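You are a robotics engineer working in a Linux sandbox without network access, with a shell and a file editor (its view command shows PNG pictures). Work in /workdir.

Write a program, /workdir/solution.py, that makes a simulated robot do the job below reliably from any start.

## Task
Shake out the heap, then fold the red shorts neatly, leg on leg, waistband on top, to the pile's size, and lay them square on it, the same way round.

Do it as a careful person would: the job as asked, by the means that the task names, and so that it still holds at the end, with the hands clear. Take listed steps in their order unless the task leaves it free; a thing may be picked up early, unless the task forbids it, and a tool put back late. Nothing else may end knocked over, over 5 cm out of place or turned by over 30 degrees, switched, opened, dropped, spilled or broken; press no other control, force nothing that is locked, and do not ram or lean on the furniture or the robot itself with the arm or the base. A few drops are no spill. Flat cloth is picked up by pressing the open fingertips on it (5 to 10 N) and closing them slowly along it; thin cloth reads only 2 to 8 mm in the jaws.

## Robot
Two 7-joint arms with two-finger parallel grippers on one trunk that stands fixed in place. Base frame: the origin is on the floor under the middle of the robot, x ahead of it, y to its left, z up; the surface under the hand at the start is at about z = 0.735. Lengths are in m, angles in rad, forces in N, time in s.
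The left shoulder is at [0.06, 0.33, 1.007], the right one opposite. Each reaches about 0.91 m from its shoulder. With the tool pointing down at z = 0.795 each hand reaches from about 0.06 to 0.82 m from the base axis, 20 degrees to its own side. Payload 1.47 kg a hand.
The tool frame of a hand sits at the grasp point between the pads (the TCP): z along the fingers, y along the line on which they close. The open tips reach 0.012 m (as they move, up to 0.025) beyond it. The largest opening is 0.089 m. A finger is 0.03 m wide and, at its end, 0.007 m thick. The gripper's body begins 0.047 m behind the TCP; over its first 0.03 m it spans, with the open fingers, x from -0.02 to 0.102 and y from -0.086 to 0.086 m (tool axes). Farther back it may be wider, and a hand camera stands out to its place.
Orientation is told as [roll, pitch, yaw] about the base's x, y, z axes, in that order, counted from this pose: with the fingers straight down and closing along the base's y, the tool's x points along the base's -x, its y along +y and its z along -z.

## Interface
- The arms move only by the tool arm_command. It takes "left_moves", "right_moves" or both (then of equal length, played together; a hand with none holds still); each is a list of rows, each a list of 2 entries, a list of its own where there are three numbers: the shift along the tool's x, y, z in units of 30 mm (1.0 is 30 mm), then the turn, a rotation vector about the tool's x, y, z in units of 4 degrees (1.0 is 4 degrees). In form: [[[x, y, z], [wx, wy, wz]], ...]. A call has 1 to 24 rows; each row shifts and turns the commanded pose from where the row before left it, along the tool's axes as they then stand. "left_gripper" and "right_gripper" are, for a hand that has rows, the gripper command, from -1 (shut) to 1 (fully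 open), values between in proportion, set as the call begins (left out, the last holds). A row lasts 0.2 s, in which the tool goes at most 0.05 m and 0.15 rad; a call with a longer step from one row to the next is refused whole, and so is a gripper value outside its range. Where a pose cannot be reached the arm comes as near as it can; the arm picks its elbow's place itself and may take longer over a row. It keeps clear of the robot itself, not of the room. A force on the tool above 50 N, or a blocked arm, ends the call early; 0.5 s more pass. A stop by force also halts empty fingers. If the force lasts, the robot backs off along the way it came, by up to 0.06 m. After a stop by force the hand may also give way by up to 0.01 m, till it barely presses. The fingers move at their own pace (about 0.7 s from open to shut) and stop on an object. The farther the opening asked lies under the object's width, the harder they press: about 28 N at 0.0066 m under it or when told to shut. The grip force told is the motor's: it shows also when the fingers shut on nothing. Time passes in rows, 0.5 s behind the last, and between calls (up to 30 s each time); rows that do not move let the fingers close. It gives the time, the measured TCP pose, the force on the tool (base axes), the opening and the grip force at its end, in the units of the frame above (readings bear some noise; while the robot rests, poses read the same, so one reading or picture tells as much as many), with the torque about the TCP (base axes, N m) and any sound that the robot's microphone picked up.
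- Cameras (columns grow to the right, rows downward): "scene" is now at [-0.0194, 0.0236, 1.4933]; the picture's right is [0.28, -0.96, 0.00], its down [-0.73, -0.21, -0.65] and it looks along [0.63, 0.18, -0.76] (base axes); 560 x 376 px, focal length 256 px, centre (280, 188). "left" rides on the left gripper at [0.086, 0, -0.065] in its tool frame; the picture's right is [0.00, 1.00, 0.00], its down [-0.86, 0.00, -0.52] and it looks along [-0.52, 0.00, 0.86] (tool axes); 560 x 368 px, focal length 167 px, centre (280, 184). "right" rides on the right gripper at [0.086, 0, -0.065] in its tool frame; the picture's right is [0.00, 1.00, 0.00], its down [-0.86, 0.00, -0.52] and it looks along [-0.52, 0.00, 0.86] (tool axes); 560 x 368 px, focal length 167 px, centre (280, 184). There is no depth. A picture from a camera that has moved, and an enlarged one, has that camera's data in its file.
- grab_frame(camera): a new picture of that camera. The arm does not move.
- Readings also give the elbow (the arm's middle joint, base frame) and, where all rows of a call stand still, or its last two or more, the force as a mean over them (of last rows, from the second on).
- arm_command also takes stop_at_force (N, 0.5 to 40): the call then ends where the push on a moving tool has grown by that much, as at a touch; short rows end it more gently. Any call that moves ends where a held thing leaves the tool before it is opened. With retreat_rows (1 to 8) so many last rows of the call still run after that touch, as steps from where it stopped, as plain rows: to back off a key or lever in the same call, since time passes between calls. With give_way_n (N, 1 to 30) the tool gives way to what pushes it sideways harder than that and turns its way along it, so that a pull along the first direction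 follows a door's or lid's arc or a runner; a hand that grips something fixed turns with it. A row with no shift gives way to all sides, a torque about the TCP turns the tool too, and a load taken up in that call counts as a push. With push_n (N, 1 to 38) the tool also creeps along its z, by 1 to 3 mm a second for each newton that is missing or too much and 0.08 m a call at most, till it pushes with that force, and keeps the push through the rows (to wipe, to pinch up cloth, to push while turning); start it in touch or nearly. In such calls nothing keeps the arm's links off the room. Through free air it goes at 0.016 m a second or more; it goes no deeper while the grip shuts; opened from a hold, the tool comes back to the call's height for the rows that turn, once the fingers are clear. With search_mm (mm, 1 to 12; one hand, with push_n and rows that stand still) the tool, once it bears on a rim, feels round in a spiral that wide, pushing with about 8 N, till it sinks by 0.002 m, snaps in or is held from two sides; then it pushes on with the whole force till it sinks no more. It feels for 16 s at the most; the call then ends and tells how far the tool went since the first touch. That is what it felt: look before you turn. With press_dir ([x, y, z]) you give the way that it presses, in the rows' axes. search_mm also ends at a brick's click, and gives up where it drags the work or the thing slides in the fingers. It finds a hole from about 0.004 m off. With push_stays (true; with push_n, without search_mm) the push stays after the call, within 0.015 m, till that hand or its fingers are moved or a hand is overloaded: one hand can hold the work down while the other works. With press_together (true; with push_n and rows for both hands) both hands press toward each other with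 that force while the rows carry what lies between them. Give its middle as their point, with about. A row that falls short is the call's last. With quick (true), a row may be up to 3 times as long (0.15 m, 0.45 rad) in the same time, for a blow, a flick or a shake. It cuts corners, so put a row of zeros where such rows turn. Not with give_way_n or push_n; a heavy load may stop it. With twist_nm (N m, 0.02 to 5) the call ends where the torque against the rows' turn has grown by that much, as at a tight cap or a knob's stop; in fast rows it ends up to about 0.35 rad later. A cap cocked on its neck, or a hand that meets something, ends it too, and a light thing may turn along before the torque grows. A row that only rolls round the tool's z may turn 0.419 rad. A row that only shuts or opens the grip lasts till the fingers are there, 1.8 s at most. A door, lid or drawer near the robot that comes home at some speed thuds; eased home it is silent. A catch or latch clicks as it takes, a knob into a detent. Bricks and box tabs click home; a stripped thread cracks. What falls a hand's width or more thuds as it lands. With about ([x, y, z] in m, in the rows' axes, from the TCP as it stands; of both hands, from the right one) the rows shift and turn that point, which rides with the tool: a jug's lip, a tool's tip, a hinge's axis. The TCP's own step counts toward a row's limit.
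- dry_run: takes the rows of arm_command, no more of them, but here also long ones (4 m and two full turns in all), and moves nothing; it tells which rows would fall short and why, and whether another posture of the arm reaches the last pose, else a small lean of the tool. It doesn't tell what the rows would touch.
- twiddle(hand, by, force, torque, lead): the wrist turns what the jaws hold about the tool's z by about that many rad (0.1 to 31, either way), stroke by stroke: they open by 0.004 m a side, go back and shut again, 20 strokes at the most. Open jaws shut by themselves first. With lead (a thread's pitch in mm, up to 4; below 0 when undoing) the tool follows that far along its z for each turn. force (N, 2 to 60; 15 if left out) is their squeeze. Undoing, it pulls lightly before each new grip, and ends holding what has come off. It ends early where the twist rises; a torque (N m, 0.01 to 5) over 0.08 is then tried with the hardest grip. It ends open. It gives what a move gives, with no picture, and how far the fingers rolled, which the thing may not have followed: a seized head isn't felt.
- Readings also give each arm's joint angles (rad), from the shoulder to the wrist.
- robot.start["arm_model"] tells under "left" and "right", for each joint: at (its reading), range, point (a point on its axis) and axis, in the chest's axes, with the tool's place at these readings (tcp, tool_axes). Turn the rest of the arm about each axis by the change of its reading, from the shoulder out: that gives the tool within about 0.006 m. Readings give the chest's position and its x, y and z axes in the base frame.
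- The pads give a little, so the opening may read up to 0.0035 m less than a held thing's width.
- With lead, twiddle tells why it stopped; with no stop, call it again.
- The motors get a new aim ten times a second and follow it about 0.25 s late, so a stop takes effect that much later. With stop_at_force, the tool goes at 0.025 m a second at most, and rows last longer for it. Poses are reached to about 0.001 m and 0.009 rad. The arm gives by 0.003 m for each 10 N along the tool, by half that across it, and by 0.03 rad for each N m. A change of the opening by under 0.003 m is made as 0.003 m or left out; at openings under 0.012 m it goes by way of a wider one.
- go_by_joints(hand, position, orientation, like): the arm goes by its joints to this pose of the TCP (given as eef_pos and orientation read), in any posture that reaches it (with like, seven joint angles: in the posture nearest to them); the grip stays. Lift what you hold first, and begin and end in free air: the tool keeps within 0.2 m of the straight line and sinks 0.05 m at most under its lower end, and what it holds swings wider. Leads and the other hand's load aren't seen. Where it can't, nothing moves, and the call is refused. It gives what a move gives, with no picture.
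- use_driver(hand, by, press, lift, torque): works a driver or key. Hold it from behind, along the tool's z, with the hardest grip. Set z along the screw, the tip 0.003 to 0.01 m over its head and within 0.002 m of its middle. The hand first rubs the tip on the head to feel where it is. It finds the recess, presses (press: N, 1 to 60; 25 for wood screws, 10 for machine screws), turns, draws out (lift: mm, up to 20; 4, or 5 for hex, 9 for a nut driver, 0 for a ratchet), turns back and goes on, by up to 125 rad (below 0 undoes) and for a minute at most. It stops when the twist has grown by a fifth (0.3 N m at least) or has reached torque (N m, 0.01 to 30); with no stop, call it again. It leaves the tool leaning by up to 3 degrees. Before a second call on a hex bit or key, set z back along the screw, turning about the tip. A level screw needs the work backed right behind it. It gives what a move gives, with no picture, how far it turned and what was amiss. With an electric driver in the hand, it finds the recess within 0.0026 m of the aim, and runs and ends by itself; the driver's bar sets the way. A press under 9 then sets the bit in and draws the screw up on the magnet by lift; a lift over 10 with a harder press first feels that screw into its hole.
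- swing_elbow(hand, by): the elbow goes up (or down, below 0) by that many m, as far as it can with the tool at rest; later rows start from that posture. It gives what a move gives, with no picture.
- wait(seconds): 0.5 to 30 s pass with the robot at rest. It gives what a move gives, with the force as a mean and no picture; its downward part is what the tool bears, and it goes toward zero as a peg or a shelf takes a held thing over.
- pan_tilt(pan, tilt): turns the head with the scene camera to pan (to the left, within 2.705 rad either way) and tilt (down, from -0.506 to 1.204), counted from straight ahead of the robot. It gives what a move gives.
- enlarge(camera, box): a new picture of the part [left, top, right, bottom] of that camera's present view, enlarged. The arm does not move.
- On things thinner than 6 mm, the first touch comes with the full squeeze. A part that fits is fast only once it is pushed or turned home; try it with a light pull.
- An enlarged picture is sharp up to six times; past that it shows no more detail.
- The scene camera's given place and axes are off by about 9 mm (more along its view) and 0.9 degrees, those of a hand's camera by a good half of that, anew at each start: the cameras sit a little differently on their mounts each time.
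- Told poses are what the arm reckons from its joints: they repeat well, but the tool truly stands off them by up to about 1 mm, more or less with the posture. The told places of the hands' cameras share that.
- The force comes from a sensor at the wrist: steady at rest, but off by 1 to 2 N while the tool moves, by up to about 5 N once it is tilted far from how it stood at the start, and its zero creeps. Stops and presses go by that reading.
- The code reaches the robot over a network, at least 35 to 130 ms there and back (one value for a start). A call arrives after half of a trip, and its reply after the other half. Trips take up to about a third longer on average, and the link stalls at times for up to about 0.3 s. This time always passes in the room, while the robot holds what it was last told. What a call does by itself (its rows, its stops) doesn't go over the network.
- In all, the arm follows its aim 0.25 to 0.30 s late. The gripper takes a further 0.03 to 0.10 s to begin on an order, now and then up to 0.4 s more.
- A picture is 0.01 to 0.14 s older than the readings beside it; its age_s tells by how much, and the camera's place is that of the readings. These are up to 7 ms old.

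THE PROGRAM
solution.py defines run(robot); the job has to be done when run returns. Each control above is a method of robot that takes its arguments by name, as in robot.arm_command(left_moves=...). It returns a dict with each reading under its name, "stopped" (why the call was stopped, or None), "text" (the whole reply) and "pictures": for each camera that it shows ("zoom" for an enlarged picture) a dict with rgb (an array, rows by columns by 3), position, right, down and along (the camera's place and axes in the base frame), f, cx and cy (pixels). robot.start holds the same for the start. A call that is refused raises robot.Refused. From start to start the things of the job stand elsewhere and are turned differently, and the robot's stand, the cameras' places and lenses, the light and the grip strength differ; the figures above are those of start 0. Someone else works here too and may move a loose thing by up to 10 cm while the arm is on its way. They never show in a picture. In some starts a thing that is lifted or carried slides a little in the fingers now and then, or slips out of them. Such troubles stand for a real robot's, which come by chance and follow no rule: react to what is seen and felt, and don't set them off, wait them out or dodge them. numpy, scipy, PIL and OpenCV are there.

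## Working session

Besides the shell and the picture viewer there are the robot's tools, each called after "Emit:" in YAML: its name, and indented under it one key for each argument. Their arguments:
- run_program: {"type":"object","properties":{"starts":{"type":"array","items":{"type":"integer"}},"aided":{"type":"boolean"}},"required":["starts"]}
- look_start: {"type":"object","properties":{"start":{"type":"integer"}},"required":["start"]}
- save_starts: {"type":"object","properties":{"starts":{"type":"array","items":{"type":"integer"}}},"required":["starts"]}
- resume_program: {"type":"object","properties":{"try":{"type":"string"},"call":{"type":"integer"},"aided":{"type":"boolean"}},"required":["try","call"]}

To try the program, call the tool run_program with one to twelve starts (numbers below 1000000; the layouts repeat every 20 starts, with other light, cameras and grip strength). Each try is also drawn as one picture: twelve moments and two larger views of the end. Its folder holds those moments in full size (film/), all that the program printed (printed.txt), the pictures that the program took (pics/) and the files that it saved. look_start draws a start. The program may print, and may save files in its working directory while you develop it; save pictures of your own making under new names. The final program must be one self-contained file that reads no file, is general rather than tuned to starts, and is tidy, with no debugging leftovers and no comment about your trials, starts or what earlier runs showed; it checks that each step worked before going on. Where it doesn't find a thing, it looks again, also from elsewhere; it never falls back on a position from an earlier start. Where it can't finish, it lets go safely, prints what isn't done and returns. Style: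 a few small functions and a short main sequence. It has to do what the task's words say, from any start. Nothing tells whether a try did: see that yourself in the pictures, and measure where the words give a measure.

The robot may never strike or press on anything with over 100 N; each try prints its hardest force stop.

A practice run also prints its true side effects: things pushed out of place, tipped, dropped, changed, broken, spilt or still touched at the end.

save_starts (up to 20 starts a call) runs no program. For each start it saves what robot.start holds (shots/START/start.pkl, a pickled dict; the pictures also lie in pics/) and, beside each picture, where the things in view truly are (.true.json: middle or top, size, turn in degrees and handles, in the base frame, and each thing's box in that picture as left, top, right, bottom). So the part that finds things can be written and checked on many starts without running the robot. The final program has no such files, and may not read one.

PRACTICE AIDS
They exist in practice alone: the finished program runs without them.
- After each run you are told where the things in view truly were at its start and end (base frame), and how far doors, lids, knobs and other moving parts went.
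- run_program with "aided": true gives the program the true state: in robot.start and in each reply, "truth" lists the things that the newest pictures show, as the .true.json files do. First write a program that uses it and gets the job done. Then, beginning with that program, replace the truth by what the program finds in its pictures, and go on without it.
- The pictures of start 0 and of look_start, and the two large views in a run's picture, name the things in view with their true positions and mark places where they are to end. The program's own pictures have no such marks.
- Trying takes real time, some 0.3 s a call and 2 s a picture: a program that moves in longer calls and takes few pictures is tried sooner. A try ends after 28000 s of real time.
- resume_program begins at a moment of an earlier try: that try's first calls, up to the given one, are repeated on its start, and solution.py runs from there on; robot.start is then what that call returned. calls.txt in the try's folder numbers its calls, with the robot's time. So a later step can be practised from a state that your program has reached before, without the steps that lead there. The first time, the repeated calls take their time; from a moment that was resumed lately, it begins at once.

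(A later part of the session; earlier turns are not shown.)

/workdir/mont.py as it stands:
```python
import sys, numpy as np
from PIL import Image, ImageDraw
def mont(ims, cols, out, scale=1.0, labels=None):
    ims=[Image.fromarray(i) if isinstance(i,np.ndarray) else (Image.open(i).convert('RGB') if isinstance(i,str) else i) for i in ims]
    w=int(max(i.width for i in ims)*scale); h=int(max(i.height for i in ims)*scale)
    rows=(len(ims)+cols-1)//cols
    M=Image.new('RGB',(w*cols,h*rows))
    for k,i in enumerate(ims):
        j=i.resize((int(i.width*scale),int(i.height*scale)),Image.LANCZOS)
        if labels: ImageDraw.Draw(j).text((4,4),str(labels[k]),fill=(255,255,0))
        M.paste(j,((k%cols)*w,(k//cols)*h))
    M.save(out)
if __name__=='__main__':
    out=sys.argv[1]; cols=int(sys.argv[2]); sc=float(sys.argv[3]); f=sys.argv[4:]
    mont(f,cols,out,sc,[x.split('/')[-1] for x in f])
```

View /workdir/view/a.png

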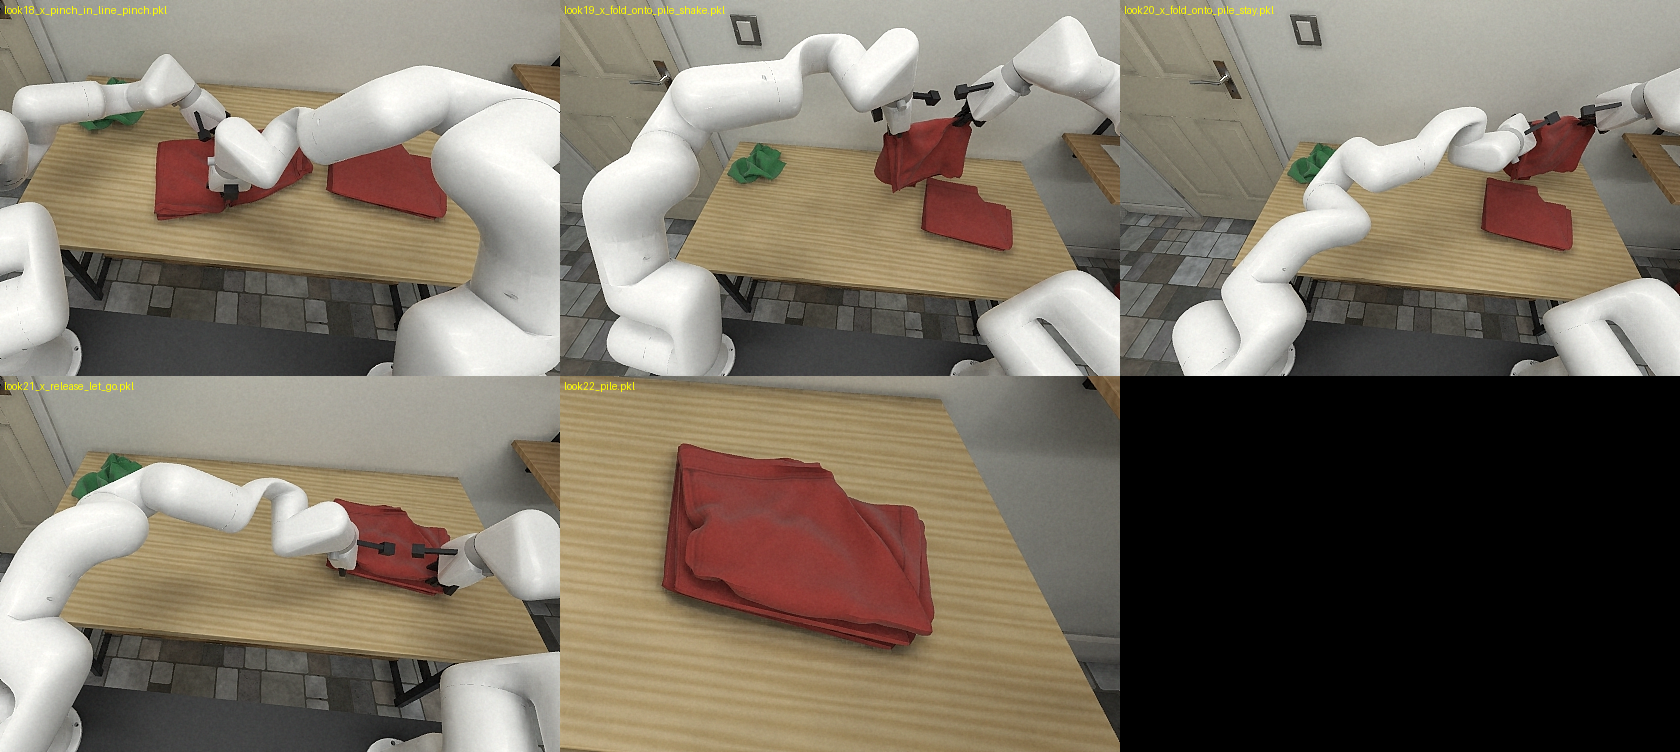

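```bash
cd /workdir && wc -l core.py && cat core.py
```

```text
770 core.py
"""Shake out the red shorts, fold them leg on leg and crosswise, and lay them on their pile."""
import contextlib
import itertools

import cv2
import numpy as np
from scipy.optimize import least_squares
from scipy.spatial.transform import Rotation

HANDS = ("left", "right")
SIDE = {"left": 1, "right": -1}
SHOULDER = {hand: np.array([0.06, 0.33 * SIDE[hand], 1.007]) for hand in HANDS}
UPRIGHT = [-0.6, -0.3, 0.0, 2.2, 0.0, 1.3, -0.7]  # joint angles with the elbow up and the arm untwisted
WIDE, OPEN, NARROW, SHUT = 1.0, 0.3, -0.3, -1.0  # gripper commands
TABLE, PILE_TOP = 0.735, 0.767
PILE_WIDTH = 0.314
FOLD = 0.243  # from the waistband's edge to the crosswise fold
SLANT = 0.2  # how far the shorts are turned from lying crosswise, once they are leg on leg
ATTEMPTS, PATIENCE = 10, 1300  # no new attempt is begun after so many, or after so many seconds


class Setback(Exception):
    """A step did not work out."""


def require(condition, otherwise):
    if not condition:
        raise Setback(otherwise)


def heading(angle):
    return np.array([np.cos(angle), np.sin(angle)])


def bearing(vector):
    return np.arctan2(vector[1], vector[0])


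def wrap(angle, middle=0.0):
    return (angle - middle + np.pi) % (2 * np.pi) - np.pi + middle


# Arms. A pose is [x, y, z, yaw, lean along x, lean along y]; at yaw 0 the hand's camera is on the far side.

def attitude(pose):
    return Rotation.from_rotvec([pose[5], -pose[4], 0]) * Rotation.from_euler("xz", [np.pi, pose[3]])


def overreach(hand, poses, shortest, longest):
    """How far the wrist would lie outside the shell round the shoulder that it can reach."""
    tilt = np.linalg.norm(poses[:, 4:], axis=1, keepdims=True)
    axis = np.hstack([poses[:, 4:] * np.sinc(tilt / np.pi), -np.cos(tilt)])
    wrist = poses[:, :3] - 0.247 * axis - SHOULDER[hand]
    along = (wrist * axis).sum(1)
    span = np.hypot(along, np.linalg.norm(np.cross(wrist, axis), axis=1) - 0.076)
    return np.maximum(span - longest, shortest - span).clip(0)


LEANS = np.array([[0, 0, 0, 0, a, b] for a in np.arange(-60, 61) for b in np.arange(-60, 61)]) * 0.03


def within_reach(hand, pose):
    """The pose, leaned by as little as brings it within reach."""
    poses, shell = pose + LEANS, (0.21, 0.63) if pose[2] < TABLE + 0.16 else (0.28, 0.61)
    return poses[np.argmin(np.linalg.norm(LEANS, axis=1) + 60 * overreach(hand, poses, *shell))]


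def eased(hand, pose):
    """The pose, pointing no farther from the shoulder than leaves the wrist bent."""
    out, height = pose[:2] - SHOULDER[hand][:2], pose[2] - TABLE
    most = max(0.07 + 2.2 * height, 1.1 * np.linalg.norm(out) + 1.3 * height - 0.33)
    excess = max(0, pose[4:] @ heading(bearing(out)) - most)
    return pose - [0, 0, 0, 0, *(excess * heading(bearing(out)))]


def pinch_pose(hand, z, spot, yaw, slack, lean=0.0):
    """A pose with both fingertips level at spot, turned from yaw by at most slack."""
    lean = eased(hand, np.array([*spot, z, yaw, *(lean * heading(yaw))]))[4:] @ heading(yaw)
    turn, tilt = (a.ravel() for a in np.meshgrid(np.linspace(-slack, slack, 21), np.arange(-0.45, 0.86, 0.05)))
    poses = np.array([[*spot, z, yaw + a, *(b * heading(yaw + a))] for a, b in zip(turn, tilt)])
    miss = overreach(hand, poses, 0.215, 0.628) + (abs(poses[:, 3] - bearing(spot - SHOULDER[hand][:2])) > 2.8)
    best = np.argmin(abs(turn) + 0.8 * abs(tilt - lean) + 100 * miss)
    require(miss[best] < 0.008, "the cloth lies out of reach")
    return poses[best]


class Arms:
    def __init__(self, robot):
        self.robot, self.now, self.holding = robot, robot.start, set()

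    def place(self, hand):
        return np.array(self.now[hand + "_eef_pos"])

    def axes(self, hand):
        return Rotation.from_euler("xyz", self.now[hand + "_orientation"]) * Rotation.from_euler("y", np.pi)

    def pose(self, hand):
        place, finger = self.place(hand), self.axes(hand).apply([0, 0, 1])
        lean = np.arccos(np.clip(-finger[2], -1, 1)) * heading(bearing(finger))
        yaw = bearing((Rotation.from_rotvec([-lean[1], lean[0], 0]) * self.axes(hand)).apply([1, 0, 0]))
        wound = bearing(place - SHOULDER[hand]) + SIDE[hand] * self.now[hand + "_joint angles"][6]
        return np.array([*place, wrap(yaw, wound), *lean])

    def raised(self, hand, by):
        return self.pose(hand) + [0, 0, by, 0, 0, 0]

    def twist(self, hand):
        """How far the upper arm is rolled away from carrying the elbow upright."""
        return abs(self.now[hand + "_joint angles"][2])

    def yaws(self):
        return {hand: self.pose(hand)[3] for hand in HANDS}

    def middle(self):
        return (self.place("left") + self.place("right"))[:2] / 2

    def width(self):
        return np.linalg.norm(self.place("left") - self.place("right"))

    def send(self, rows, grip=None, **options):
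        """One call with these rows for each hand; notes any cloth that has left the fingers."""
        for hand in rows:
            options[hand + "_moves"] = rows[hand]
            if grip is not None:
                options[hand + "_gripper"] = float(grip)
        self.now = self.robot.arm_command(**options)
        lost = {hand for hand in self.holding if self.now[hand + "_opening"] < 0.001}
        self.holding -= lost
        require(not lost, "the cloth slipped from the fingers")

    def stay(self, hands, rows=1, **options):
        self.send({hand: [[[0, 0, 0], [0, 0, 0]]] * rows for hand in hands}, **options)

    def trace(self, ways, step):
        """Poses for each hand, one a row, along straight lines through the waypoints."""
        hands = list(ways[0])
        goal = np.array([self.pose(hand) for hand in hands])
        path = [goal]
        for way in ways:
            start, goal = goal, np.array([way[hand] for hand in hands], float)
            for coarse in between(start, goal, step, 0.12):
                leaned = np.array([within_reach(hand, pose) for hand, pose in zip(hands, coarse)])
                path += between(path[-1], leaned, 0.048, 0.145)
        return {hand: [poses[i] for poses in path[1:]] for i, hand in enumerate(hands)}

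    def rows(self, hand, poses):
        place, axes, rows = self.place(hand), self.axes(hand), []
        for pose in poses:
            shift, turn = axes.inv().apply(pose[:3] - place), (axes.inv() * attitude(pose)).as_rotvec()
            shift *= min(1, 0.0495 / max(np.linalg.norm(shift), 1e-9))
            turn *= min(1, 0.149 / max(np.linalg.norm(turn), 1e-9))
            rows.append([(shift / 0.03).tolist(), (turn / np.radians(4)).tolist()])
            place, axes = place + axes.apply(shift), axes * Rotation.from_rotvec(turn)
        return rows

    def move(self, *ways, step=0.045, **options):
        """Go through the waypoints, each {hand: pose}, and make sure of having arrived."""
        path = self.trace(ways, step)
        for first in range(0, len(next(iter(path.values()))), 24):
            part = {hand: poses[first:first + 24] for hand, poses in path.items()}
            self.send({hand: self.rows(hand, poses) for hand, poses in part.items()}, **options)
            if "stop_at_force" in options and self.now["stopped"]:
                return
            require(all(np.linalg.norm(self.place(hand) - poses[-1][:3]) < 0.03 for hand, poses in part.items()),
                    "an arm did not get through")

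    def shake(self, by):
        """Flick the hands that hold the shorts by that much and back, twice."""
        rows = {}
        for hand in self.holding:
            shift, rest = self.axes(hand).inv().apply(by) / 0.03, [0, 0, 0]
            rows[hand] = [[shift.tolist(), rest], [rest, rest], [(-shift).tolist(), rest], [rest, rest]] * 2
        self.send(rows, quick=True)

    def gather(self, spots, opening, closing, floor=TABLE, hover=0.1, force=7):
        """Press the open fingertips on the cloth and close them along it; spots: {hand: (place, yaw, slack)}."""
        self.park([hand for hand in spots if self.twist(hand) > 1.4])
        poses = {hand: pinch_pose(hand, floor + 0.024, *spot) for hand, spot in spots.items()}
        above = {hand: pose + [0, 0, hover, 0, 0, 0] for hand, pose in poses.items()}
        near = {hand: pose - [*attitude(pose).apply([0, 0, 0.011]), 0, 0, 0] for hand, pose in poses.items()}
        self.move({hand: self.raised(hand, max(0, above[hand][2] - self.place(hand)[2])) for hand in poses},
                  above, near, grip=opening)
        for _ in range(3):
            self.stay(poses, 6, push_n=force)
            if all(self.now[hand + "_wrist_force"][2] > force / 2 for hand in poses):
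                break
        for grip in np.linspace(opening, closing, 1 + int(np.ceil((opening - closing) / 0.7)))[1:]:
            self.stay(poses, grip=grip, push_n=force)

    def pinch(self, spots, opening=OPEN, **options):
        self.gather(spots, opening, SHUT, **options)
        self.holding |= {hand for hand in spots if self.now[hand + "_opening"] > 0.001}
        require(self.holding >= set(spots), "the fingers missed the cloth")

    def let_go(self, hands, opening=OPEN):
        self.holding -= set(hands)
        self.stay(hands, grip=opening)

    def park(self, hands=HANDS):
        """Take empty hands up and out of the head camera's view, and untwist their arms."""
        if hands:
            self.move({hand: self.raised(hand, max(0, 0.9 - self.place(hand)[2])) for hand in hands},
                      {hand: [0.4, 0.63 * SIDE[hand], 1.02, 0, 0, 0] for hand in hands}, grip=OPEN)
        for hand in hands:
            if self.twist(hand) > 0.9:
                with contextlib.suppress(self.robot.Refused):
                    self.now = self.robot.go_by_joints(hand=hand, position=self.now[hand + "_eef_pos"],
                                                       orientation=self.now[hand + "_orientation"], like=UPRIGHT)


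def between(start, goal, step, turn):
    """Even steps from start to goal, for several poses at once."""
    change = goal - start
    turning = abs(change[:, 3]) + np.linalg.norm(change[:, 4:], axis=1)
    count = int(np.ceil(max(np.linalg.norm(change[:, :3], axis=1).max() / step, turning.max() / turn) - 1e-6))
    return [start + change * (k + 1) / max(count, 1) for k in range(max(count, 1))]


# Pictures. Masks are maps of the table seen from straight above.

CELL = 0.0025
MAP_Y, MAP_X = np.meshgrid(0.9 - CELL * np.arange(720), 1.1 - CELL * np.arange(400))


def project(camera, points):
    ray = np.asarray(points, float) - camera["position"]
    across = np.stack([ray @ camera["right"], ray @ camera["down"]], -1)
    return [camera["cx"], camera["cy"]] + camera["f"] * across / (ray @ camera["along"])[..., None]


def corrected(camera, error):
    turn = Rotation.from_rotvec(error[3:]).as_matrix()
    return dict(camera, position=camera["position"] + error[:3],
                **{axis: turn @ camera[axis] for axis in ("right", "down", "along")})


def sample(camera, places):
    pixel = project(camera, places).astype(np.float32) - 0.5
    return cv2.remap(cv2.GaussianBlur(camera["rgb"], (0, 0), 0.7), pixel, None, cv2.INTER_LINEAR).astype(np.float32)


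def from_above(camera, z):
    return sample(camera, np.dstack([MAP_X, MAP_Y, np.full_like(MAP_X, z)]))


def disc(radius):
    return cv2.getStructuringElement(cv2.MORPH_ELLIPSE, (2 * round(radius / CELL) + 1,) * 2)


def red(top):
    r, g, b = np.moveaxis(top, -1, 0)
    mask = ((g < 0.58 * r) & (b < 0.7 * r) & (r > 25)).astype(np.uint8)
    return cv2.morphologyEx(cv2.morphologyEx(mask, cv2.MORPH_CLOSE, disc(0.003)), cv2.MORPH_OPEN, disc(0.005))


def area(mask):
    return mask.sum() * CELL ** 2


def patches(mask, least):
    """The connected parts of at least that area, largest first."""
    _, labels, stats, _ = cv2.connectedComponentsWithStats(mask)
    return [(labels == i).astype(np.uint8) for i in 1 + np.argsort(-stats[1:, 4]) if stats[i, 4] * CELL ** 2 >= least]


def points(mask):
    return np.column_stack([MAP_X[mask > 0], MAP_Y[mask > 0]])


def filled(polygon):
    cells = np.round(([0.9, 1.1] - np.asarray(polygon)[:, ::-1]) / CELL * 16).astype(np.int32)
    return cv2.fillPoly(np.zeros(MAP_X.shape, np.uint8), [cells], 1, shift=4)


def corner(mask, angle):
    """The mask's farthest tip in that direction, and the direction from it into the cloth."""
    cloth = points(mask)
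    out = cloth @ heading(angle)
    tip = cloth[(out > out.max() - 0.004) & (np.linalg.norm(cloth - cloth[out.argmax()], axis=1) < 0.04)].mean(0)
    return tip, bearing(cloth[np.linalg.norm(cloth - tip, axis=1) < 0.06].mean(0) - tip)


def around(spot, radius):
    return (np.hypot(MAP_X - spot[0], MAP_Y - spot[1]) < radius).astype(np.uint8)


def table_top(top):
    """The mask of the table as far as it is bare or under red cloth."""
    cloth = red(top) & (abs(MAP_Y) < 0.6)
    ring = cv2.dilate(cloth, disc(0.06)) > cv2.dilate(cloth, disc(0.025))
    smooth = cv2.GaussianBlur(top, (0, 0), 1.5) + 1
    colour = np.dstack([smooth[..., 1:] / smooth[..., :1], np.log(smooth[..., 0])])
    wood = (abs(colour - np.median(colour[ring], 0)) < [0.06, 0.11, 0.4]).all(-1).astype(np.uint8)
    tops = patches(cv2.morphologyEx(wood, cv2.MORPH_OPEN, disc(0.015)), 0.1)
    require(tops, "the table is not in view")
    table = filled(cv2.convexHull(points(tops[0]).astype(np.float32))[:, 0])
    return cv2.morphologyEx(tops[0] | cloth & table, cv2.MORPH_CLOSE, disc(0.035))


def finger_end(pixels, direction, depth):
    """How far the pixels reach in that direction, and where the middle of their end lies across it."""
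    along, across = pixels @ direction, pixels @ [-direction[1], direction[0]]
    end = across[along > along.max() - depth]
    return np.array([along.max(), (end.min() + end.max()) / 2])


def fingertip_misfit(picture, place, axes):
    """A function of the camera's error: how far the shut fingertips are seen from where they are."""
    at, scale = project(picture, place), picture["f"] / np.linalg.norm(place - picture["position"])
    direction = heading(bearing(project(picture, place + axes.apply([0, 0, 0.01])) - at))
    rgb = cv2.GaussianBlur(picture["rgb"], (0, 0), 1.2).astype(float)
    dark = (rgb.max(-1) < 0.5 * np.percentile(rgb[..., 0], 70)) & (np.ptp(rgb, axis=-1) < 0.25 * rgb.max(-1) + 4)
    dark = cv2.morphologyEx(dark.astype(np.uint8), cv2.MORPH_OPEN, np.ones((7, 7)))
    count, labels, stats, middles = cv2.connectedComponentsWithStats(dark)
    large = [i for i in range(1, count) if stats[i, 4] > (0.02 * scale) ** 2]
    if not large:
        return lambda error: np.zeros(2)
    finger = min(large, key=lambda i: np.linalg.norm(middles[i] - at + 0.015 * scale * direction))
    seen = finger_end(np.argwhere(labels == finger)[:, ::-1] + 0.5, direction, 0.018 * scale)
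    tips = place + axes.apply(list(itertools.product((-0.015, 0.015), (-0.007, 0.007), (0.012, 0.022))))
    return lambda error: (finger_end(project(corrected(picture, error), tips), direction, 0.018 * scale) - seen) / scale
< truncated lines 324-480 >
...max(scene.pile_left + 0.21, min(scene.lane - 0.02, 0.21)), TABLE + 0.04
    if width > 0.42:
        width, y, z = max(0.55, width - 0.12), scene.lane, TABLE + 0.055
    far = [min(scene.near + 0.52, 0.79), min(y, scene.lane - 0.02)]
    arms.move(pair(far, TABLE + 0.48, width, yaws, lean=1.0, inward=0.5),
              pair([max(scene.near + 0.05, 0.275), y], z, width, yaws, inward=0.5))
    return True


def draw_near(arms, scene, cloth):
    """Draw the shorts toward the robot until their far end is within reach; gives their mask."""
    by = min(points(cloth)[:, 0].max() - 0.72, arms.middle()[0] - 0.28)
    if by < 0.02:
        return cloth
    arms.move({hand: eased(hand, arms.pose(hand) - [by, 0, 0, 0, 0, 0]) for hand in HANDS})
    return scene.shorts()


def centre_seam(arms, cloth):
    """Both ends of the centre seam, if the shorts lie open with their waistband between the hands."""
    middle = arms.middle()
    band, gap = points(cloth & around(middle, 0.07)), points(around(middle + [0.31, 0], 0.09) > cloth)
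    if arms.width() > 0.42 or area(cloth) < 0.135 or min(len(band), len(gap)) < 100:
        return None
    waist = np.array([np.percentile(band[:, 0], 1), arms.place("right")[1] + 0.172])
    crotch = gap[gap[:, 0] < gap[:, 0].min() + 0.008].mean(0)
    return (waist, crotch) if abs(crotch - waist - [0.245, 0]).max() < 0.04 else None


def pinch_far_corners(arms, cloth):
    """Change over to the two far corners, if there are two."""
    tips = {hand: corner(cloth, 0.6 * SIDE[hand])[0] for hand in HANDS}
    edge = tips["left"] - tips["right"]
    if min(tip[0] for tip in tips.values()) < arms.middle()[0] + 0.24 or np.linalg.norm(edge) < 0.3:
        return False
    arms.let_go(HANDS)
    across = bearing(edge)
    arms.pinch({hand: (tips[hand] + 0.018 * heading(across + np.pi / 2) - SIDE[hand] * 0.014 * heading(across),
                       across - np.pi * (hand == "left"), 1.2) for hand in HANDS})
    return True


def pinch_tip(arms, hand, tip, inward):
    if hand in arms.holding:
        arms.let_go([hand])
    arms.pinch({hand: (tip + 0.018 * heading(inward), wrap(2 * inward + np.pi) / 2, 1.57)})


def shake_out(arms, scene):
    """Regrasp trailing tips until the shorts lie open, held by the waistband; gives their mask and centre seam."""
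    if not arms.holding:
        grasp_heap(arms, scene)
    swapped = None
    for lay in range(16):
        if "right" not in arms.holding:
            cloth = drag_out(arms, scene)
            tip, inward = corner(cloth, -np.pi / 2)
            long = np.linalg.norm(tip - arms.place("left")[:2]) > 0.56
            if not long and lay and lay % 3 == 0:  # doubled cloth comes apart more readily by a tip at its side
                tip, inward = corner(cloth, np.pi)
            pinch_tip(arms, "right" if lay and long else "left", tip, inward)
            continue
        if spread(arms, scene):
            cloth = scene.shorts()
            seam = centre_seam(arms, cloth)
            if seam:
                return cloth, *seam
            cloth = draw_near(arms, scene, cloth)
            if pinch_far_corners(arms, cloth):
                continue
            tip, inward = corner(cloth, 0)
            if tip[0] < arms.middle()[0] + 0.33 or arms.width() < 0.5:
                pinch_tip(arms, "left", tip, inward)
            elif swapped != lay - 1:
                pinch_tip(arms, min(HANDS, key=lambda hand: abs(arms.place(hand)[1] - tip[1])), tip, inward)
                swapped = lay
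                continue
        arms.let_go(["right"])
        arms.park(["right"])
    raise Setback("the shorts stay tangled")


def leg_gap(cloth, crotch, seam):
    """The middle and the width of the gap between the legs, from the crotch to a little short of the hems."""
    ahead, left = heading(seam), heading(seam + np.pi / 2)
    along, across = (points(cloth) - crotch) @ ahead, (points(cloth) - crotch) @ left
    middle, stations = 0.0, []
    for station in np.arange(0.01, 0.22, 0.005):
        row = np.sort(across[(abs(along - station) < 0.003) & (abs(across - middle) < 0.085)])
        if len(row) < 2 or row[0] > middle - 0.02 or row[-1] < middle + 0.02:
            break
        widths, middles = np.diff(row), (row[1:] + row[:-1]) / 2
        best = np.argmax(widths * (abs(middles - middle) < 0.02 + widths / 2))
        middle = middles[best] if widths[best] > 0.01 else middle
        stations.append((crotch + station * ahead + middle * left, widths[best]))
    require(len(stations) > 20, "the legs do not lie side by side")
    return stations[:-6]


def pinch_inner_hems(arms, scene, cloth, crotch, seam):
    """Draw the legs together with the left hand, step by step, until it can pinch both hems at once."""
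    arms.let_go(["left"])
    for _ in range(4):
        gap = leg_gap(cloth, crotch, seam)
        if gap[-1][1] < 0.05:
            arms.pinch({"left": (gap[-1][0], seam, 0.15)}, min(WIDE, OPEN + gap[-1][1] / 0.045))
            return
        spot, width = ([gap[0]] + [station for station in gap if station[1] < 0.064])[-1]
        closing = WIDE - min(width, 0.064) / 0.045
        arms.gather({"left": (spot, seam, 0.15)}, WIDE, closing)
        arms.move({"left": arms.raised("left", 0.015)})
        onward = arms.raised("left", 0.15) + [*(gap[-1][0] - spot), 0, 0, 0, 0]
        arms.move({"left": arms.raised("left", 0.04)}, {"left": onward}, grip=min(WIDE, closing + 0.2))
        cloth = scene.shorts()
    raise Setback("the legs do not come together")


def pinch_in_line(arms, spot, yaw, lean, **options):
    """With the left hand holding the far end of a fold, pinch its near end with the right one."""
    arms.move({"left": arms.raised("left", 0.012) + [0, 0.01, 0, 0, 0, -0.65], "right": arms.raised("right", 0.04)})
    arms.pinch({"right": (spot, yaw, 0.3, lean)}, hover=0.045, **options)


def lift_and_turn(arms, middle, z, across, **stance):
    """Lift the shorts by both hands and carry them, without slack, until the hands stand in the direction across."""
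    start, width = bearing(arms.place("left") - arms.place("right")), arms.width() - 0.004
    first = {"left": arms.raised("left", 0.02),
             "right": eased("right", arms.raised("right", 0.03) + [0, -0.01, 0, 0, 0, 0.4])}
    ways = [first]
    for share in (0.25, 0.5, 0.75, 1):
        turn = share * (across - start)
        way = pair(arms.middle() + share * (middle - arms.middle()), z - (z - TABLE) * (1 - share) ** 2.5, width,
                   {hand: first[hand][3] + turn for hand in HANDS}, start + turn, **stance)
        for hand in HANDS:
            way[hand][4:] = first[hand][4:] + share ** 2 * (way[hand][4:] - first[hand][4:])
        ways.append(way)
    arms.move(*ways, step=0.04)


def release(arms, onward):
    """Open the fingers a little and stroke the held fold down."""
    arms.let_go(HANDS, NARROW)
    arms.move({hand: arms.pose(hand) + [*(0.035 * heading(onward)), 0.008, 0, 0, 0] for hand in HANDS},
              {hand: arms.pose(hand) + [*(0.05 * heading(onward)), 0.05, 0, 0, 0] for hand in HANDS})
    arms.park()


def fold_leg_on_leg(arms, scene, cloth, waist, crotch):
    """Lift the shorts along their middle, so that the halves fall together, and lay them down waistband right."""
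    seam = bearing(crotch - waist)
    pinch_inner_hems(arms, scene, cloth, crotch, seam)
    arms.let_go(["right"])
    band = points(scene.shorts() & around(waist, 0.06)) - waist
    band = band[abs(band @ heading(seam + np.pi / 2)) < 0.03] @ heading(seam)
    require(len(band) > 50, "the waistband is not in view")
    pinch_in_line(arms, waist + (np.percentile(band, 1) + 0.06) * heading(seam), seam, 0.05, opening=WIDE, force=10)
    across = np.pi / 2 + SLANT
    end = np.array([min(0.66, scene.near + 0.39), scene.pile_left + 0.115 + arms.width() / 2])
    lift_and_turn(arms, end - 0.24 * heading(SLANT), TABLE + 0.39, across, inward=0.15)
    width, yaws = shake_taut(arms, 4), arms.yaws()
    arms.move(pair(end - min(0.4, end[0] - 0.25) * heading(SLANT), TABLE + 0.32, width, yaws, across, -0.5, 0.15),
              pair(end, TABLE + 0.036, width, yaws, across, inward=0.1))
    release(arms, SLANT)


def folded_piece(scene):
    """The points of the shorts lying leg on leg, and the direction to their waistband square to the next fold.

    That fold is skewed, so that the folded shorts come out as wide as the pile."""
    cloth = points(scene.shorts((0.003, 0.015)))
    along, across = cloth @ heading(SLANT - np.pi / 2), cloth @ heading(SLANT)
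    require(0.45 < np.ptp(along) < 0.497, "the halves do not lie evenly at full length")
    widths = [np.ptp(across[abs(along.max() - station - along) < 0.004]) for station in (0.04, 0.11, 0.24, 0.4)]
    require(np.allclose(widths, [0.188, 0.218, 0.257, 0.26], atol=0.028), "the shorts do not lie leg on leg")
    stations = np.arange(along.min() + 0.04, along.max() - 0.03, 0.01)
    edge = [across[abs(along - station) < 0.004].max() for station in stations]
    angles = SLANT - np.pi / 2 + np.arctan(np.polyfit(stations, edge, 1)[0]) - np.arange(0.08, 0.25, 0.02)
    return cloth, min(angles, key=lambda angle: abs(np.ptp(cloth @ heading(angle + np.pi / 2)) - PILE_WIDTH - 0.009))


def pinch_crosswise(arms, cloth, angle):
    """Pinch both ends of the crosswise fold."""
    ahead, left = heading(angle), heading(angle + np.pi / 2)
    fold = np.percentile(cloth @ ahead, 99) - FOLD
    edge = cloth[abs(cloth @ ahead - fold) < 0.01] @ left
    options = dict(opening=0.4, floor=TABLE + 0.006, force=10)
    arms.pinch({"left": (fold * ahead + (edge.max() - 0.022) * left, angle - np.pi / 2, 0.5, 0.2)}, **options)
    pinch_in_line(arms, fold * ahead + (edge.min() + 0.027) * left, angle + np.pi / 2, 0.15, **options)


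def far_stance(goal, width, angle):
    """The hands' middle over the pile's far side, and their turn: if the left one falls short, the right leads."""
    left = goal + width / 2 * heading(angle + np.pi / 2)
    steps = np.arange(0, 0.27, 0.005)
    spans = np.linalg.norm(left + np.outer(steps, heading(angle)) - SHOULDER["left"][:2], axis=1)
    reach = steps[spans < 0.897].max(initial=0)
    turn = np.clip(7.5 * (0.258 - reach), 0, 0.62)
    return left + reach * heading(angle) - width / 2 * heading(angle + turn + np.pi / 2), turn


def fold_onto_pile(arms, scene):
    """Pick the shorts up along the crosswise fold, set their ends on the pile's far side and draw the fold near."""
    cloth, angle = folded_piece(scene)
    scene.measure_pile()
    pinch_crosswise(arms, cloth, angle)
    goal, width = scene.on_pile(0.014, 0.145), arms.width() + 0.002
    far, turn = far_stance(goal, width, scene.pile_angle)
    across, inward = scene.pile_angle + np.pi / 2, (0.4, 0.05)
    lift_and_turn(arms, (arms.middle() + far) / 2, PILE_TOP + 0.32, across + turn, lean=0.4, inward=0.3)
    turned = arms.yaws()
    square = {hand: yaw - turn for hand, yaw in turned.items()}
    arms.shake([0, 0, -0.04])
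    arms.move(pair(far, PILE_TOP + 0.295, width, turned, across + turn, 0.7, inward))
    arms.stay(HANDS, 3)
    arms.move(pair(far, PILE_TOP + 0.265 - 0.05 * turn, width, turned, across + turn, 0.7, inward),
              pair(goal + 0.03 * heading(scene.pile_angle), PILE_TOP + 0.07, width, square, across, 0.45, inward),
              pair(goal, PILE_TOP + 0.042, width, square, across, 0.45, inward), step=0.03)
    scene.shorts_on_pile = True
    release(arms, scene.pile_angle + np.pi)


def left_edge(scene, picture):
    """How far inside the pile's left edge that of the shorts runs, and how much it waves; it shows by its shadow."""
    right, ahead = np.meshgrid(np.arange(-0.02, 0.06, 0.002), np.arange(0.03, 0.23, 0.002))
    strip = np.dstack([scene.on_pile(ahead, right), np.full_like(ahead, PILE_TOP + 0.011)])
    after, before = (np.log(sample(view, strip)[..., 0] + 5) for view in (picture, scene.bare_pile))
    edge = right[0, np.gradient(cv2.blur(after - before, (3, 9)), axis=1).argmax(1)]
    line = np.polyval(np.polyfit(ahead[:, 0], edge, 1), ahead[:, 0])
    return np.percentile(edge, 10), np.percentile(abs(edge - line), 90)


def check_pile(scene, leeway):
    """Make sure that the shorts meet the pile's edges, overhang it nowhere and lie smooth."""
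    picture = scene.view_pile()
    top = from_above(picture, PILE_TOP + 0.013)
    found = patches(red(top) & red(from_above(picture, TABLE + 0.005)), 0.03)
    require(found, "the pile is not in view")
    outline = points(found[0]) - scene.pile_corner
    near, far = np.percentile(outline @ heading(scene.pile_angle), [0.1, 99.9])
    left, right = np.percentile(outline @ heading(scene.pile_angle - np.pi / 2), [0.1, 99.9])
    inset, waves = left_edge(scene, picture)
    require(min(near, left) > -0.013 and 0.298 < right < 0.336 and 0.255 < far < 0.287 and inset < 0.021 * leeway,
            "the shorts do not lie square on the pile")
    shade = np.log(top[..., 0] + 5)
    creases = cv2.GaussianBlur(shade, (0, 0), 1.2) - cv2.GaussianBlur(shade, (0, 0), 5)
    middle = filled(scene.on_pile([0.05, 0.2, 0.2, 0.05], [0.065, 0.05, 0.15, 0.22]))
    require(creases[middle > 0].std() < 0.018 * leeway and waves < 0.011 * leeway,
            "the shorts do not lie smooth on the pile")


def put_down(arms, scene, hands):
    """Leave the shorts to one hand and park the other; if it is one of these hands, set them down on the table."""
    keeper = min(arms.holding, default=None)
    spare = [hand for hand in HANDS if hand != keeper]
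    arms.let_go(spare)
    arms.park(spare)
    for hand in arms.holding & set(hands):
        spot = [scene.near + 0.25, scene.pile_left + 0.22]
        arms.move({hand: arms.raised(hand, max(0, 1.0 - arms.place(hand)[2]))}, {hand: [*spot, 1.35, 0, 0, 0]},
                  {hand: [*spot, TABLE + 0.1, 0, 0, 0]})
        arms.let_go([hand])
        arms.park([hand])


def look_round(robot, arms):
    for pan, tilt in ((0.1, 0.9), (-0.1, 0.85), (0.3, 0.85)):
        with contextlib.suppress(Setback, robot.Refused):
            return Scene(robot, arms, pan, tilt)
    return None


def run(robot):
    arms = Arms(robot)
    scene = look_round(robot, arms)
    if scene is None:
        print("Nothing is done: the heap and the pile cannot be found.")
        return
    for attempt in range(ATTEMPTS):
        try:
            if attempt:
                put_down(arms, scene, ["right"])
            fold_leg_on_leg(arms, scene, *shake_out(arms, scene))
            fold_onto_pile(arms, scene)
            check_pile(scene, leeway=1.0 if arms.now["t"] < PATIENCE - 500 else 1.3)
            return
        except (Setback, robot.Refused) as setback:
            print("Setback:", setback)
        if arms.now["t"] > PATIENCE:
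            break
    with contextlib.suppress(Setback, robot.Refused):
        put_down(arms, scene, HANDS)
    arms.let_go(HANDS)
    print("Not done: the shorts do not lie neatly folded on their pile.")
```

```bash
cd /workdir && cat mock.py && cat fin017.py && cat build.sh && ls
```

```text
"""kinematic stand-in: checks reach, joint limits, link clearance and the program's logic"""
import os, pickle, sys, inspect, numpy as np, cv2
from scipy.spatial.transform import Rotation as R_
import core as C
S0=pickle.load(open('shots/0/start.pkl','rb')); LAY=pickle.load(open('layouts.pkl','rb'))
GAP=[.56,.46,.53,.56,.56,.56,.5,.53,.56,.6,.49,.52,.51,.52,.58,.52,.49,.55,.56,.5]
CH=np.array([0,0,1.007])
def rod(a,t):
    K=np.array([[0,-a[2],a[1]],[a[2],0,-a[0]],[-a[1],a[0],0]]); return np.eye(3)+np.sin(t)*K+(1-np.cos(t))*K@K
class Arm:
    def __init__(s,h):
        m=S0['arm_model'][h]; s.h=h; s.q0=np.array(m['at']); s.P=np.array(m['point'])+CH; s.A=np.array(m['axis']); s.A/=np.linalg.norm(s.A,axis=1)[:,None]
        s.lim=np.array(m['range']); s.t=np.array(m['tcp'])+CH; s.R=R_.from_matrix(np.array(m['tool_axes']).T).as_matrix(); s.q=s.q0.copy()
    def fk(s,q):
        R=np.eye(3); t=np.zeros(3); P=[];A=[]
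        for i in range(7):
            P.append(R@s.P[i]+t); A.append(R@s.A[i]); Q=rod(s.A[i],q[i]-s.q0[i]); t=t+R@(s.P[i]-Q@s.P[i]); R=R@Q
        return R@s.t+t,R@s.R,np.array(P),np.array(A)
    def ik(s,p,R):
        q=s.q.copy()
        for it in range(40):
            x,Q,P,A=s.fk(q); e=np.r_[p-x,0.3*R_.from_matrix(R@Q.T).as_rotvec()]
            if np.linalg.norm(e)<3e-4 and it>3: break
            J=np.vstack([np.cross(A,x-P).T,0.3*A.T]); Ji=J.T@np.linalg.inv(J@J.T+1e-4*np.eye(6))
            d=Ji@e
            if it<3: d+=(np.eye(7)-Ji@J)@(-0.3*q*np.array([0,0,1,0,0.2,0,0]))
            q=np.clip(q+np.clip(d,-0.2,0.2),s.lim[:,0]+0.03,s.lim[:,1]-0.03)
        s.q=q; return np.linalg.norm(e)
    def caps(s):
        x,Q,P,A=s.fk(s.q)
        return [(P[0],P[3],0.06),(P[3],P[4],0.05),(P[4],x-0.247*Q[:,2],0.05),(x-0.247*Q[:,2],x-0.08*Q[:,2],0.045),(x-0.06*Q[:,2]+0.04*Q[:,1],x-0.06*Q[:,2]-0.04*Q[:,1],0.03),(x-0.07*Q[:,2],x-0.07*Q[:,2]+0.08*Q[:,0],0.025)]
U=np.linspace(0,1,12)[:,None]
def cd(a,b): return np.linalg.norm((a[0]+U*(a[1]-a[0]))[:,None]-(b[0]+U*(b[1]-b[0]))[None],axis=-1).min()-a[2]-b[2]
class Robot:
    class Refused(Exception): pass
    def __init__(s,st,verbose):
        s.a={h:Arm(h) for h in C.HANDS}; s.op={h:0.089 for h in C.HANDS}; s.t=0; s.v=verbose; s.st=st; s.taut=0.66; s.start=s.read(None); s.L=LAY[st]
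    def read(s,stop,push=0):
        d=dict(t=s.t,stopped=stop)
        for h,a in s.a.items():
            x,Q,_,_=a.fk(a.q); d[h+'_eef_pos']=x.tolist(); d[h+'_orientation']=R_.from_matrix(Q@np.diag([-1.,1,-1])).as_euler('xyz').tolist()
            d[h+'_opening']=s.op[h]; d[h+'_wrist_force']=[0,0,push]; d[h+'_joint angles']=a.q.tolist()
        return d
    def go_by_joints(s,hand,position,orientation,like):
        a=s.a[hand]; x,Q,_,_=a.fk(a.q); a.q=np.array(like); a.ik(x,Q); return s.read(None)
    def arm_command(s,**k):
        tag='/'.join(x.function for x in inspect.stack(0)[2:6][::-1] if x.function not in('run','move','<module>','main'))
        hs=[h for h in C.HANDS if h+'_moves' in k]; n=len(k[hs[0]+'_moves']); assert 1<=n<=24 and all(len(k[h+'_moves'])==n for h in hs)
        cur={h:s.a[h].fk(s.a[h].q)[:2] for h in hs}; f=3 if k.get('quick') else 1; stop=None; worst=dict(err=0,arm=9,body=9,low=9,wall=9,dq=0)
        for i in range(n):
            d0=np.linalg.norm(s.a['left'].fk(s.a['left'].q)[0]-s.a['right'].fk(s.a['right'].q)[0])
            for h in hs:
                v,w=map(np.array,k[h+'_moves'][i]); v=v*0.03; w=np.radians(4*w)
                assert np.linalg.norm(v)<=0.05*f and np.linalg.norm(w)<=0.15*f,(v,w)
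                if 'stop_at_force' in k: v=v*min(1,max(0.0,s.taut-0.035-d0)/2/max(np.linalg.norm(v),1e-9))
                p,Q=cur[h]; cur[h]=(p+Q@v,Q@R_.from_rotvec(w).as_matrix()); q=s.a[h].q.copy()
                worst['err']=max(worst['err'],s.a[h].ik(*cur[h])); worst['dq']=max(worst['dq'],abs(q-s.a[h].q).max())
            cl,cr=s.a['left'].caps(),s.a['right'].caps()
            worst['arm']=min(worst['arm'],min(cd(a,b) for a in cl for b in cr))
            body=[(np.array([0.06,y,0.7]),np.array([0.06,y,1.0]),0.065) for y in(0.33,-0.33)]+[(np.array([-0.05,0,1.0]),np.array([-0.05,0,1.5]),0.06)]
            worst['body']=min(worst['body'],min(cd(a,b) for a in cl[2:]+cr[2:] for b in body))
            worst['low']=min(worst['low'],min(min(a[0][2],a[1][2])-a[2]-0.735 for a in cl[1:]+cr[1:]))
            worst['wall']=min(worst['wall'],s.L['x0']+0.65-max(max(cur[h][0][0]+0.025 for h in hs),max(max(a[0][0],a[1][0])+a[2] for a in cl+cr)))
            s.t+=0.2
            if 'stop_at_force' in k and np.linalg.norm(cur['left'][0]-cur['right'][0])>s.taut-0.04: stop='asked'; break
        s.t+=0.6
        for h in hs:
            if h+'_gripper' in k: assert -1<=k[h+'_gripper']<=1; s.op[h]=max(0.004,(k[h+'_gripper']+1)/2*0.089)
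        bad=worst['err']>0.005 or worst['arm']<0.03 or worst['body']<0.02 or worst['low']<0.015 or worst['wall']<0.06 or worst['dq']>0.7
        r=s.read(stop,k.get('push_n',0))
        if bad and 'stay' not in tag or s.v:
            A=C.Arms(s); A.now=r
            print(s.st,'BAD' if bad else '   ',f'{s.t:5.1f}',tag,{a:round(float(b),3) for a,b in worst.items()},*[f"{h[0]}{np.round(A.pose(h),2).tolist()} q{np.round(s.a[h].q,1).tolist()}" for h in hs])
        return r
class Scene:
    def __init__(s,robot,arms,*a):
        L=robot.L; s.shorts_on_pile=False; s.r=robot; s.arms=arms; s.near=L['x0']; s.left=L['y1']; u=C.heading(L['A']); v=C.heading(L['A']+np.pi/2)
        s.pile_angle=L['A']; s.pile_corner=L['C']-0.133*u+0.161*v; s.pile_left=max(s.pile_corner[1],(s.pile_corner+0.257*u)[1]); s.n={}; s.lane=s.pile_left+GAP[robot.st]/2
        s.pile=C.filled([s.pile_corner,s.pile_corner+0.257*u,s.pile_corner+0.257*u-0.3*v,s.pile_corner-0.3*v]); s.table=C.filled([[s.near,s.left],[s.near+0.65,s.left],[s.near+.65,s.left-1.3],[s.near,s.left-1.3]])
        for left, right in (([0.45, 0.42, 0.91], [0.42, -0.02, 0.93]), ([0.62, 0.2, 0.93], [0.6, -0.2, 0.91]),([0.42, 0.1, 0.93], [0.42, -0.42, 0.91])):
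            arms.move({"left": [*left, -1.1, 0.4, -0.8], "right": [*right, 1.1, 0.4, 0.8]}, grip=-1)
        arms.park()
    def measure_pile(s): return True
    on_pile=C.Scene.on_pile
    def cloth(s,*a): return [] if os.environ.get('PILE') else [C.filled([np.array([s.near+0.24,s.pile_left+0.2])+0.11*C.heading(a) for a in np.arange(0,6.2,0.3)])]
    def shorts(s,*a,**k):
        f=inspect.stack(0)[1].function; s.n[f]=n=s.n.get(f,0)+1; l=s.arms.place('left')[:2]; r=s.arms.place('right')[:2]; A=np.array
        if f=='grasp_heap': P=[A([s.near+0.24,s.pile_left+0.2])+0.11*C.heading(a) for a in np.arange(0,6.2,0.3)]
        if f=='drag_out': L=0.45 if n<=int(os.environ.get('SH',1)) else 0.62; P=[l,l+[0.08,-L+0.08],l+[0,-L],l+[-0.08,-L+0.08],l+[-0.13,-float(os.environ.get('DY',0.15))]]; s.r.taut=0.7
        def opened(c,g): return [c+[-.01,.19],c+[0.45,0.26],c+[0.45,g],c+[0.245,0.01],c+[0.245,-0.01],c+[0.45,-g],c+[0.45,-0.26],c+[-.01,-.19]]
        if f=='draw_near': P=[p+[l[0]-s.l[0],0] for p in s.P]
        if f=='shake_out':
            c=(l+r)/2; s.c=c
            P=[l,r+[0.44,0.17],r] if n==1 else [l,l+[0.44,-0.17],r] if n==2 else [l,c+[0.46,0.19],c+[0.46,-0.19],r] if n==3 else opened(c,0.048)
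            s.r.taut=0.7 if n<3 else 0.39; s.l,s.rr,s.P=l,r,P
            if n==2: s.r.taut=0.75
        if f in('pinch_inner_hems','fold_leg_on_leg'): P=opened(s.c,0.02); s.r.taut=0.45
        if f=='folded_piece':
            T=-np.pi/2+0.17; u=C.heading(T); v=C.heading(T+np.pi/2); N=A([min(0.68,s.near+0.4)+0.075,s.pile_left+0.06]); P=[N,N-0.27*u,N-0.46*u-0.035*v,N-0.46*u-0.29*v,N-0.25*u-0.26*v,N-0.11*u-0.22*v,N-0.18*v]
        return C.filled(P)&s.table
C.Scene=Scene; C.check_pile=lambda s:None
if __name__=='__main__':
    sts=[int(a) for a in sys.argv[1:]] or range(20)
    for st in sts:
        r=Robot(st,len(sts)==1); C.ATTEMPTS=1; C.VARIANT=int(os.environ.get('V',0)); C.run(r); print(st,'done',round(r.t))
from un import *
from fin016 import show
from mont import mont
import pickle
D={
60:([0.667,-0.266],-79,[0.659,-0.266],[[0.725,-0.404,0.768],[0.757,-0.413,0.77],[0.809,-0.267,0.752],[0.802,-0.274,0.786],[0.762,-0.108,0.786]]),
65:([0.607,-0.381],-93,[0.593,-0.373],[[0.679,-0.523,0.774],[0.628,-0.528,0.772],[0.723,-0.411,0.796],[0.701,-0.417,0.771],[0.733,-0.258,0.769]]),
69:([0.498,-0.283],-92,[0.49,-0.274],[[0.544,-0.419,0.772],[0.538,-0.436,0.781],[0.636,-0.327,0.756],[0.607,-0.321,0.803],[0.625,-0.142,0.788]]),
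74:([0.626,-0.384],-88,[0.617,-0.37],[[0.682,-0.526,0.768],[0.711,-0.521,0.764],[0.761,-0.416,0.78],[0.735,-0.395,0.804],[0.748,-0.228,0.786]]),
76:([0.552,-0.176],-92,[0.54,-0.165],[[0.616,-0.32,0.783],[0.577,-0.333,0.766],[0.648,-0.186,0.811],[0.675,-0.197,0.774],[0.698,-0.048,0.783]]),
77:([0.63,-0.277],-74,[0.613,-0.278],[[0.728,-0.408,0.762],[0.686,-0.409,0.78],[0.733,-0.274,0.809],[0.752,-0.268,0.777],[0.705,-0.107,0.769]]),
78:([0.621,-0.339],-85,[0.609,-0.341],[[0.646,-0.487,0.77],[0.704,-0.489,0.769],[0.754,-0.377,0.776],[0.746,-0.355,0.796],[0.731,-0.191,0.781]]),
79:([0.614,-0.271],-88,[0.605,-0.26],[[0.692,-0.419,0.769],[0.658,-0.417,0.768],[0.71,-0.289,0.809],[0.755,-0.291,0.773],[0.748,-0.119,0.773]]),
62:([0.451,-0.158],-86,[0.432,-0.149],[[0.471,-0.307,0.77],[0.518,-0.286,0.769],[0.578,-0.171,0.774],[0.587,-0.158,0.788],[0.547,0.009,0.773]]),
66:([0.581,-0.175],-74,[0.566,-0.18],[[0.637,-0.311,0.788],[0.679,-0.304,0.778],[0.722,-0.188,0.764],[0.702,-0.165,0.802],[0.666,-0.02,0.787]]),
64:([0.609,-0.428],-99,[0.593,-0.415],[[0.625,-0.592,0.772],[0.667,-0.581,0.764],[0.724,-0.475,0.777],[0.701,-0.431,0.802],[0.708,-0.284,0.771]]),
70:([0.664,-0.326],-97,[0.651,-0.317],[[0.691,-0.485,0.768],[0.707,-0.487,0.787],[0.801,-0.363,0.769],[0.769,-0.362,0.798],[0.79,-0.187,0.79]]),
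}
def rectified(D,run):
    ims=[];lab=[];E={}
    for k,(c,yaw,mid,P) in D.items():
        r=f'runs/{run}_start{k}'; E[k]=e=calib(r); o,a=pile(c,yaw)
        im,pix=frame(C.corrected(load(zooms(r)[-1]),e),o,a,0.785)
        for n,p in zip('HhwWn',P):
            q=np.array(p[:2])-o; q=pix(q@C.heading(a),q@C.heading(a-np.pi/2)); cv2.circle(im,q,2,(0,255,0),-1); cv2.putText(im,n+' %.0f'%((p[2]-0.767)*1e3),(q[0]+4,q[1]),0,0.4,(0,255,255),1)
        ims.append(im); lab.append(k)
    pickle.dump(E,open(f'cal{run}.pkl','wb'))
    mont(ims,4,'view/a.png',1.0,lab)
if __name__=='__main__':
    ims,lab=show(D,'017'); mont(ims,4,'view/b.png',0.85,lab); rectified(D,'017')
#!/bin/bash
cd /workdir; (cat core.py; echo "SIM_LIMIT = ${1:-330}"; cat variant.py dev.py) > solution.py; python3 -m py_compile solution.py && echo built
__pycache__
big.py
build.sh
cal.py
cal016.pkl
cal017.pkl
cases.pkl
cases.py
cases2.pkl
cases2.py
core.py
core_006.py
core_007.py
core_008.py
core_011.py
core_012.py
core_013.py
core_014.py
core_015.py
core_015b.py
core_016.py
core_017.py
dev.py
fin016.py
fin017.py
geo.py
layouts.pkl
lib0.py
lib1.py
m.txt
m0.txt
m1.txt
m2.txt
m3.txt
mock.py
mont.py
pf.py
pics
qh.py
rows.pkl
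runs
shots
showlooks.py
sl.py
solution.py
solution_008.py
sq.py
st.py
start0
t_a.py
t_cal.py
t_chk.py
t_chk2.py
t_cor.py
t_cor2.py
t_dur.py
t_far.py
t_fin.py
t_fit.py
t_gap.py
t_lane.py
t_lay.py
t_len.py
t_pile.py
t_ratio.py
t_rel.py
t_sk.py
t_table.py
t_un.py
t_un2.py
t_un3.py
t_un4.py
t_un5.py
t_un6.py
t_un7.py
t_vis.py
un.py
variant.py
view
vis1.py
wp.py
```

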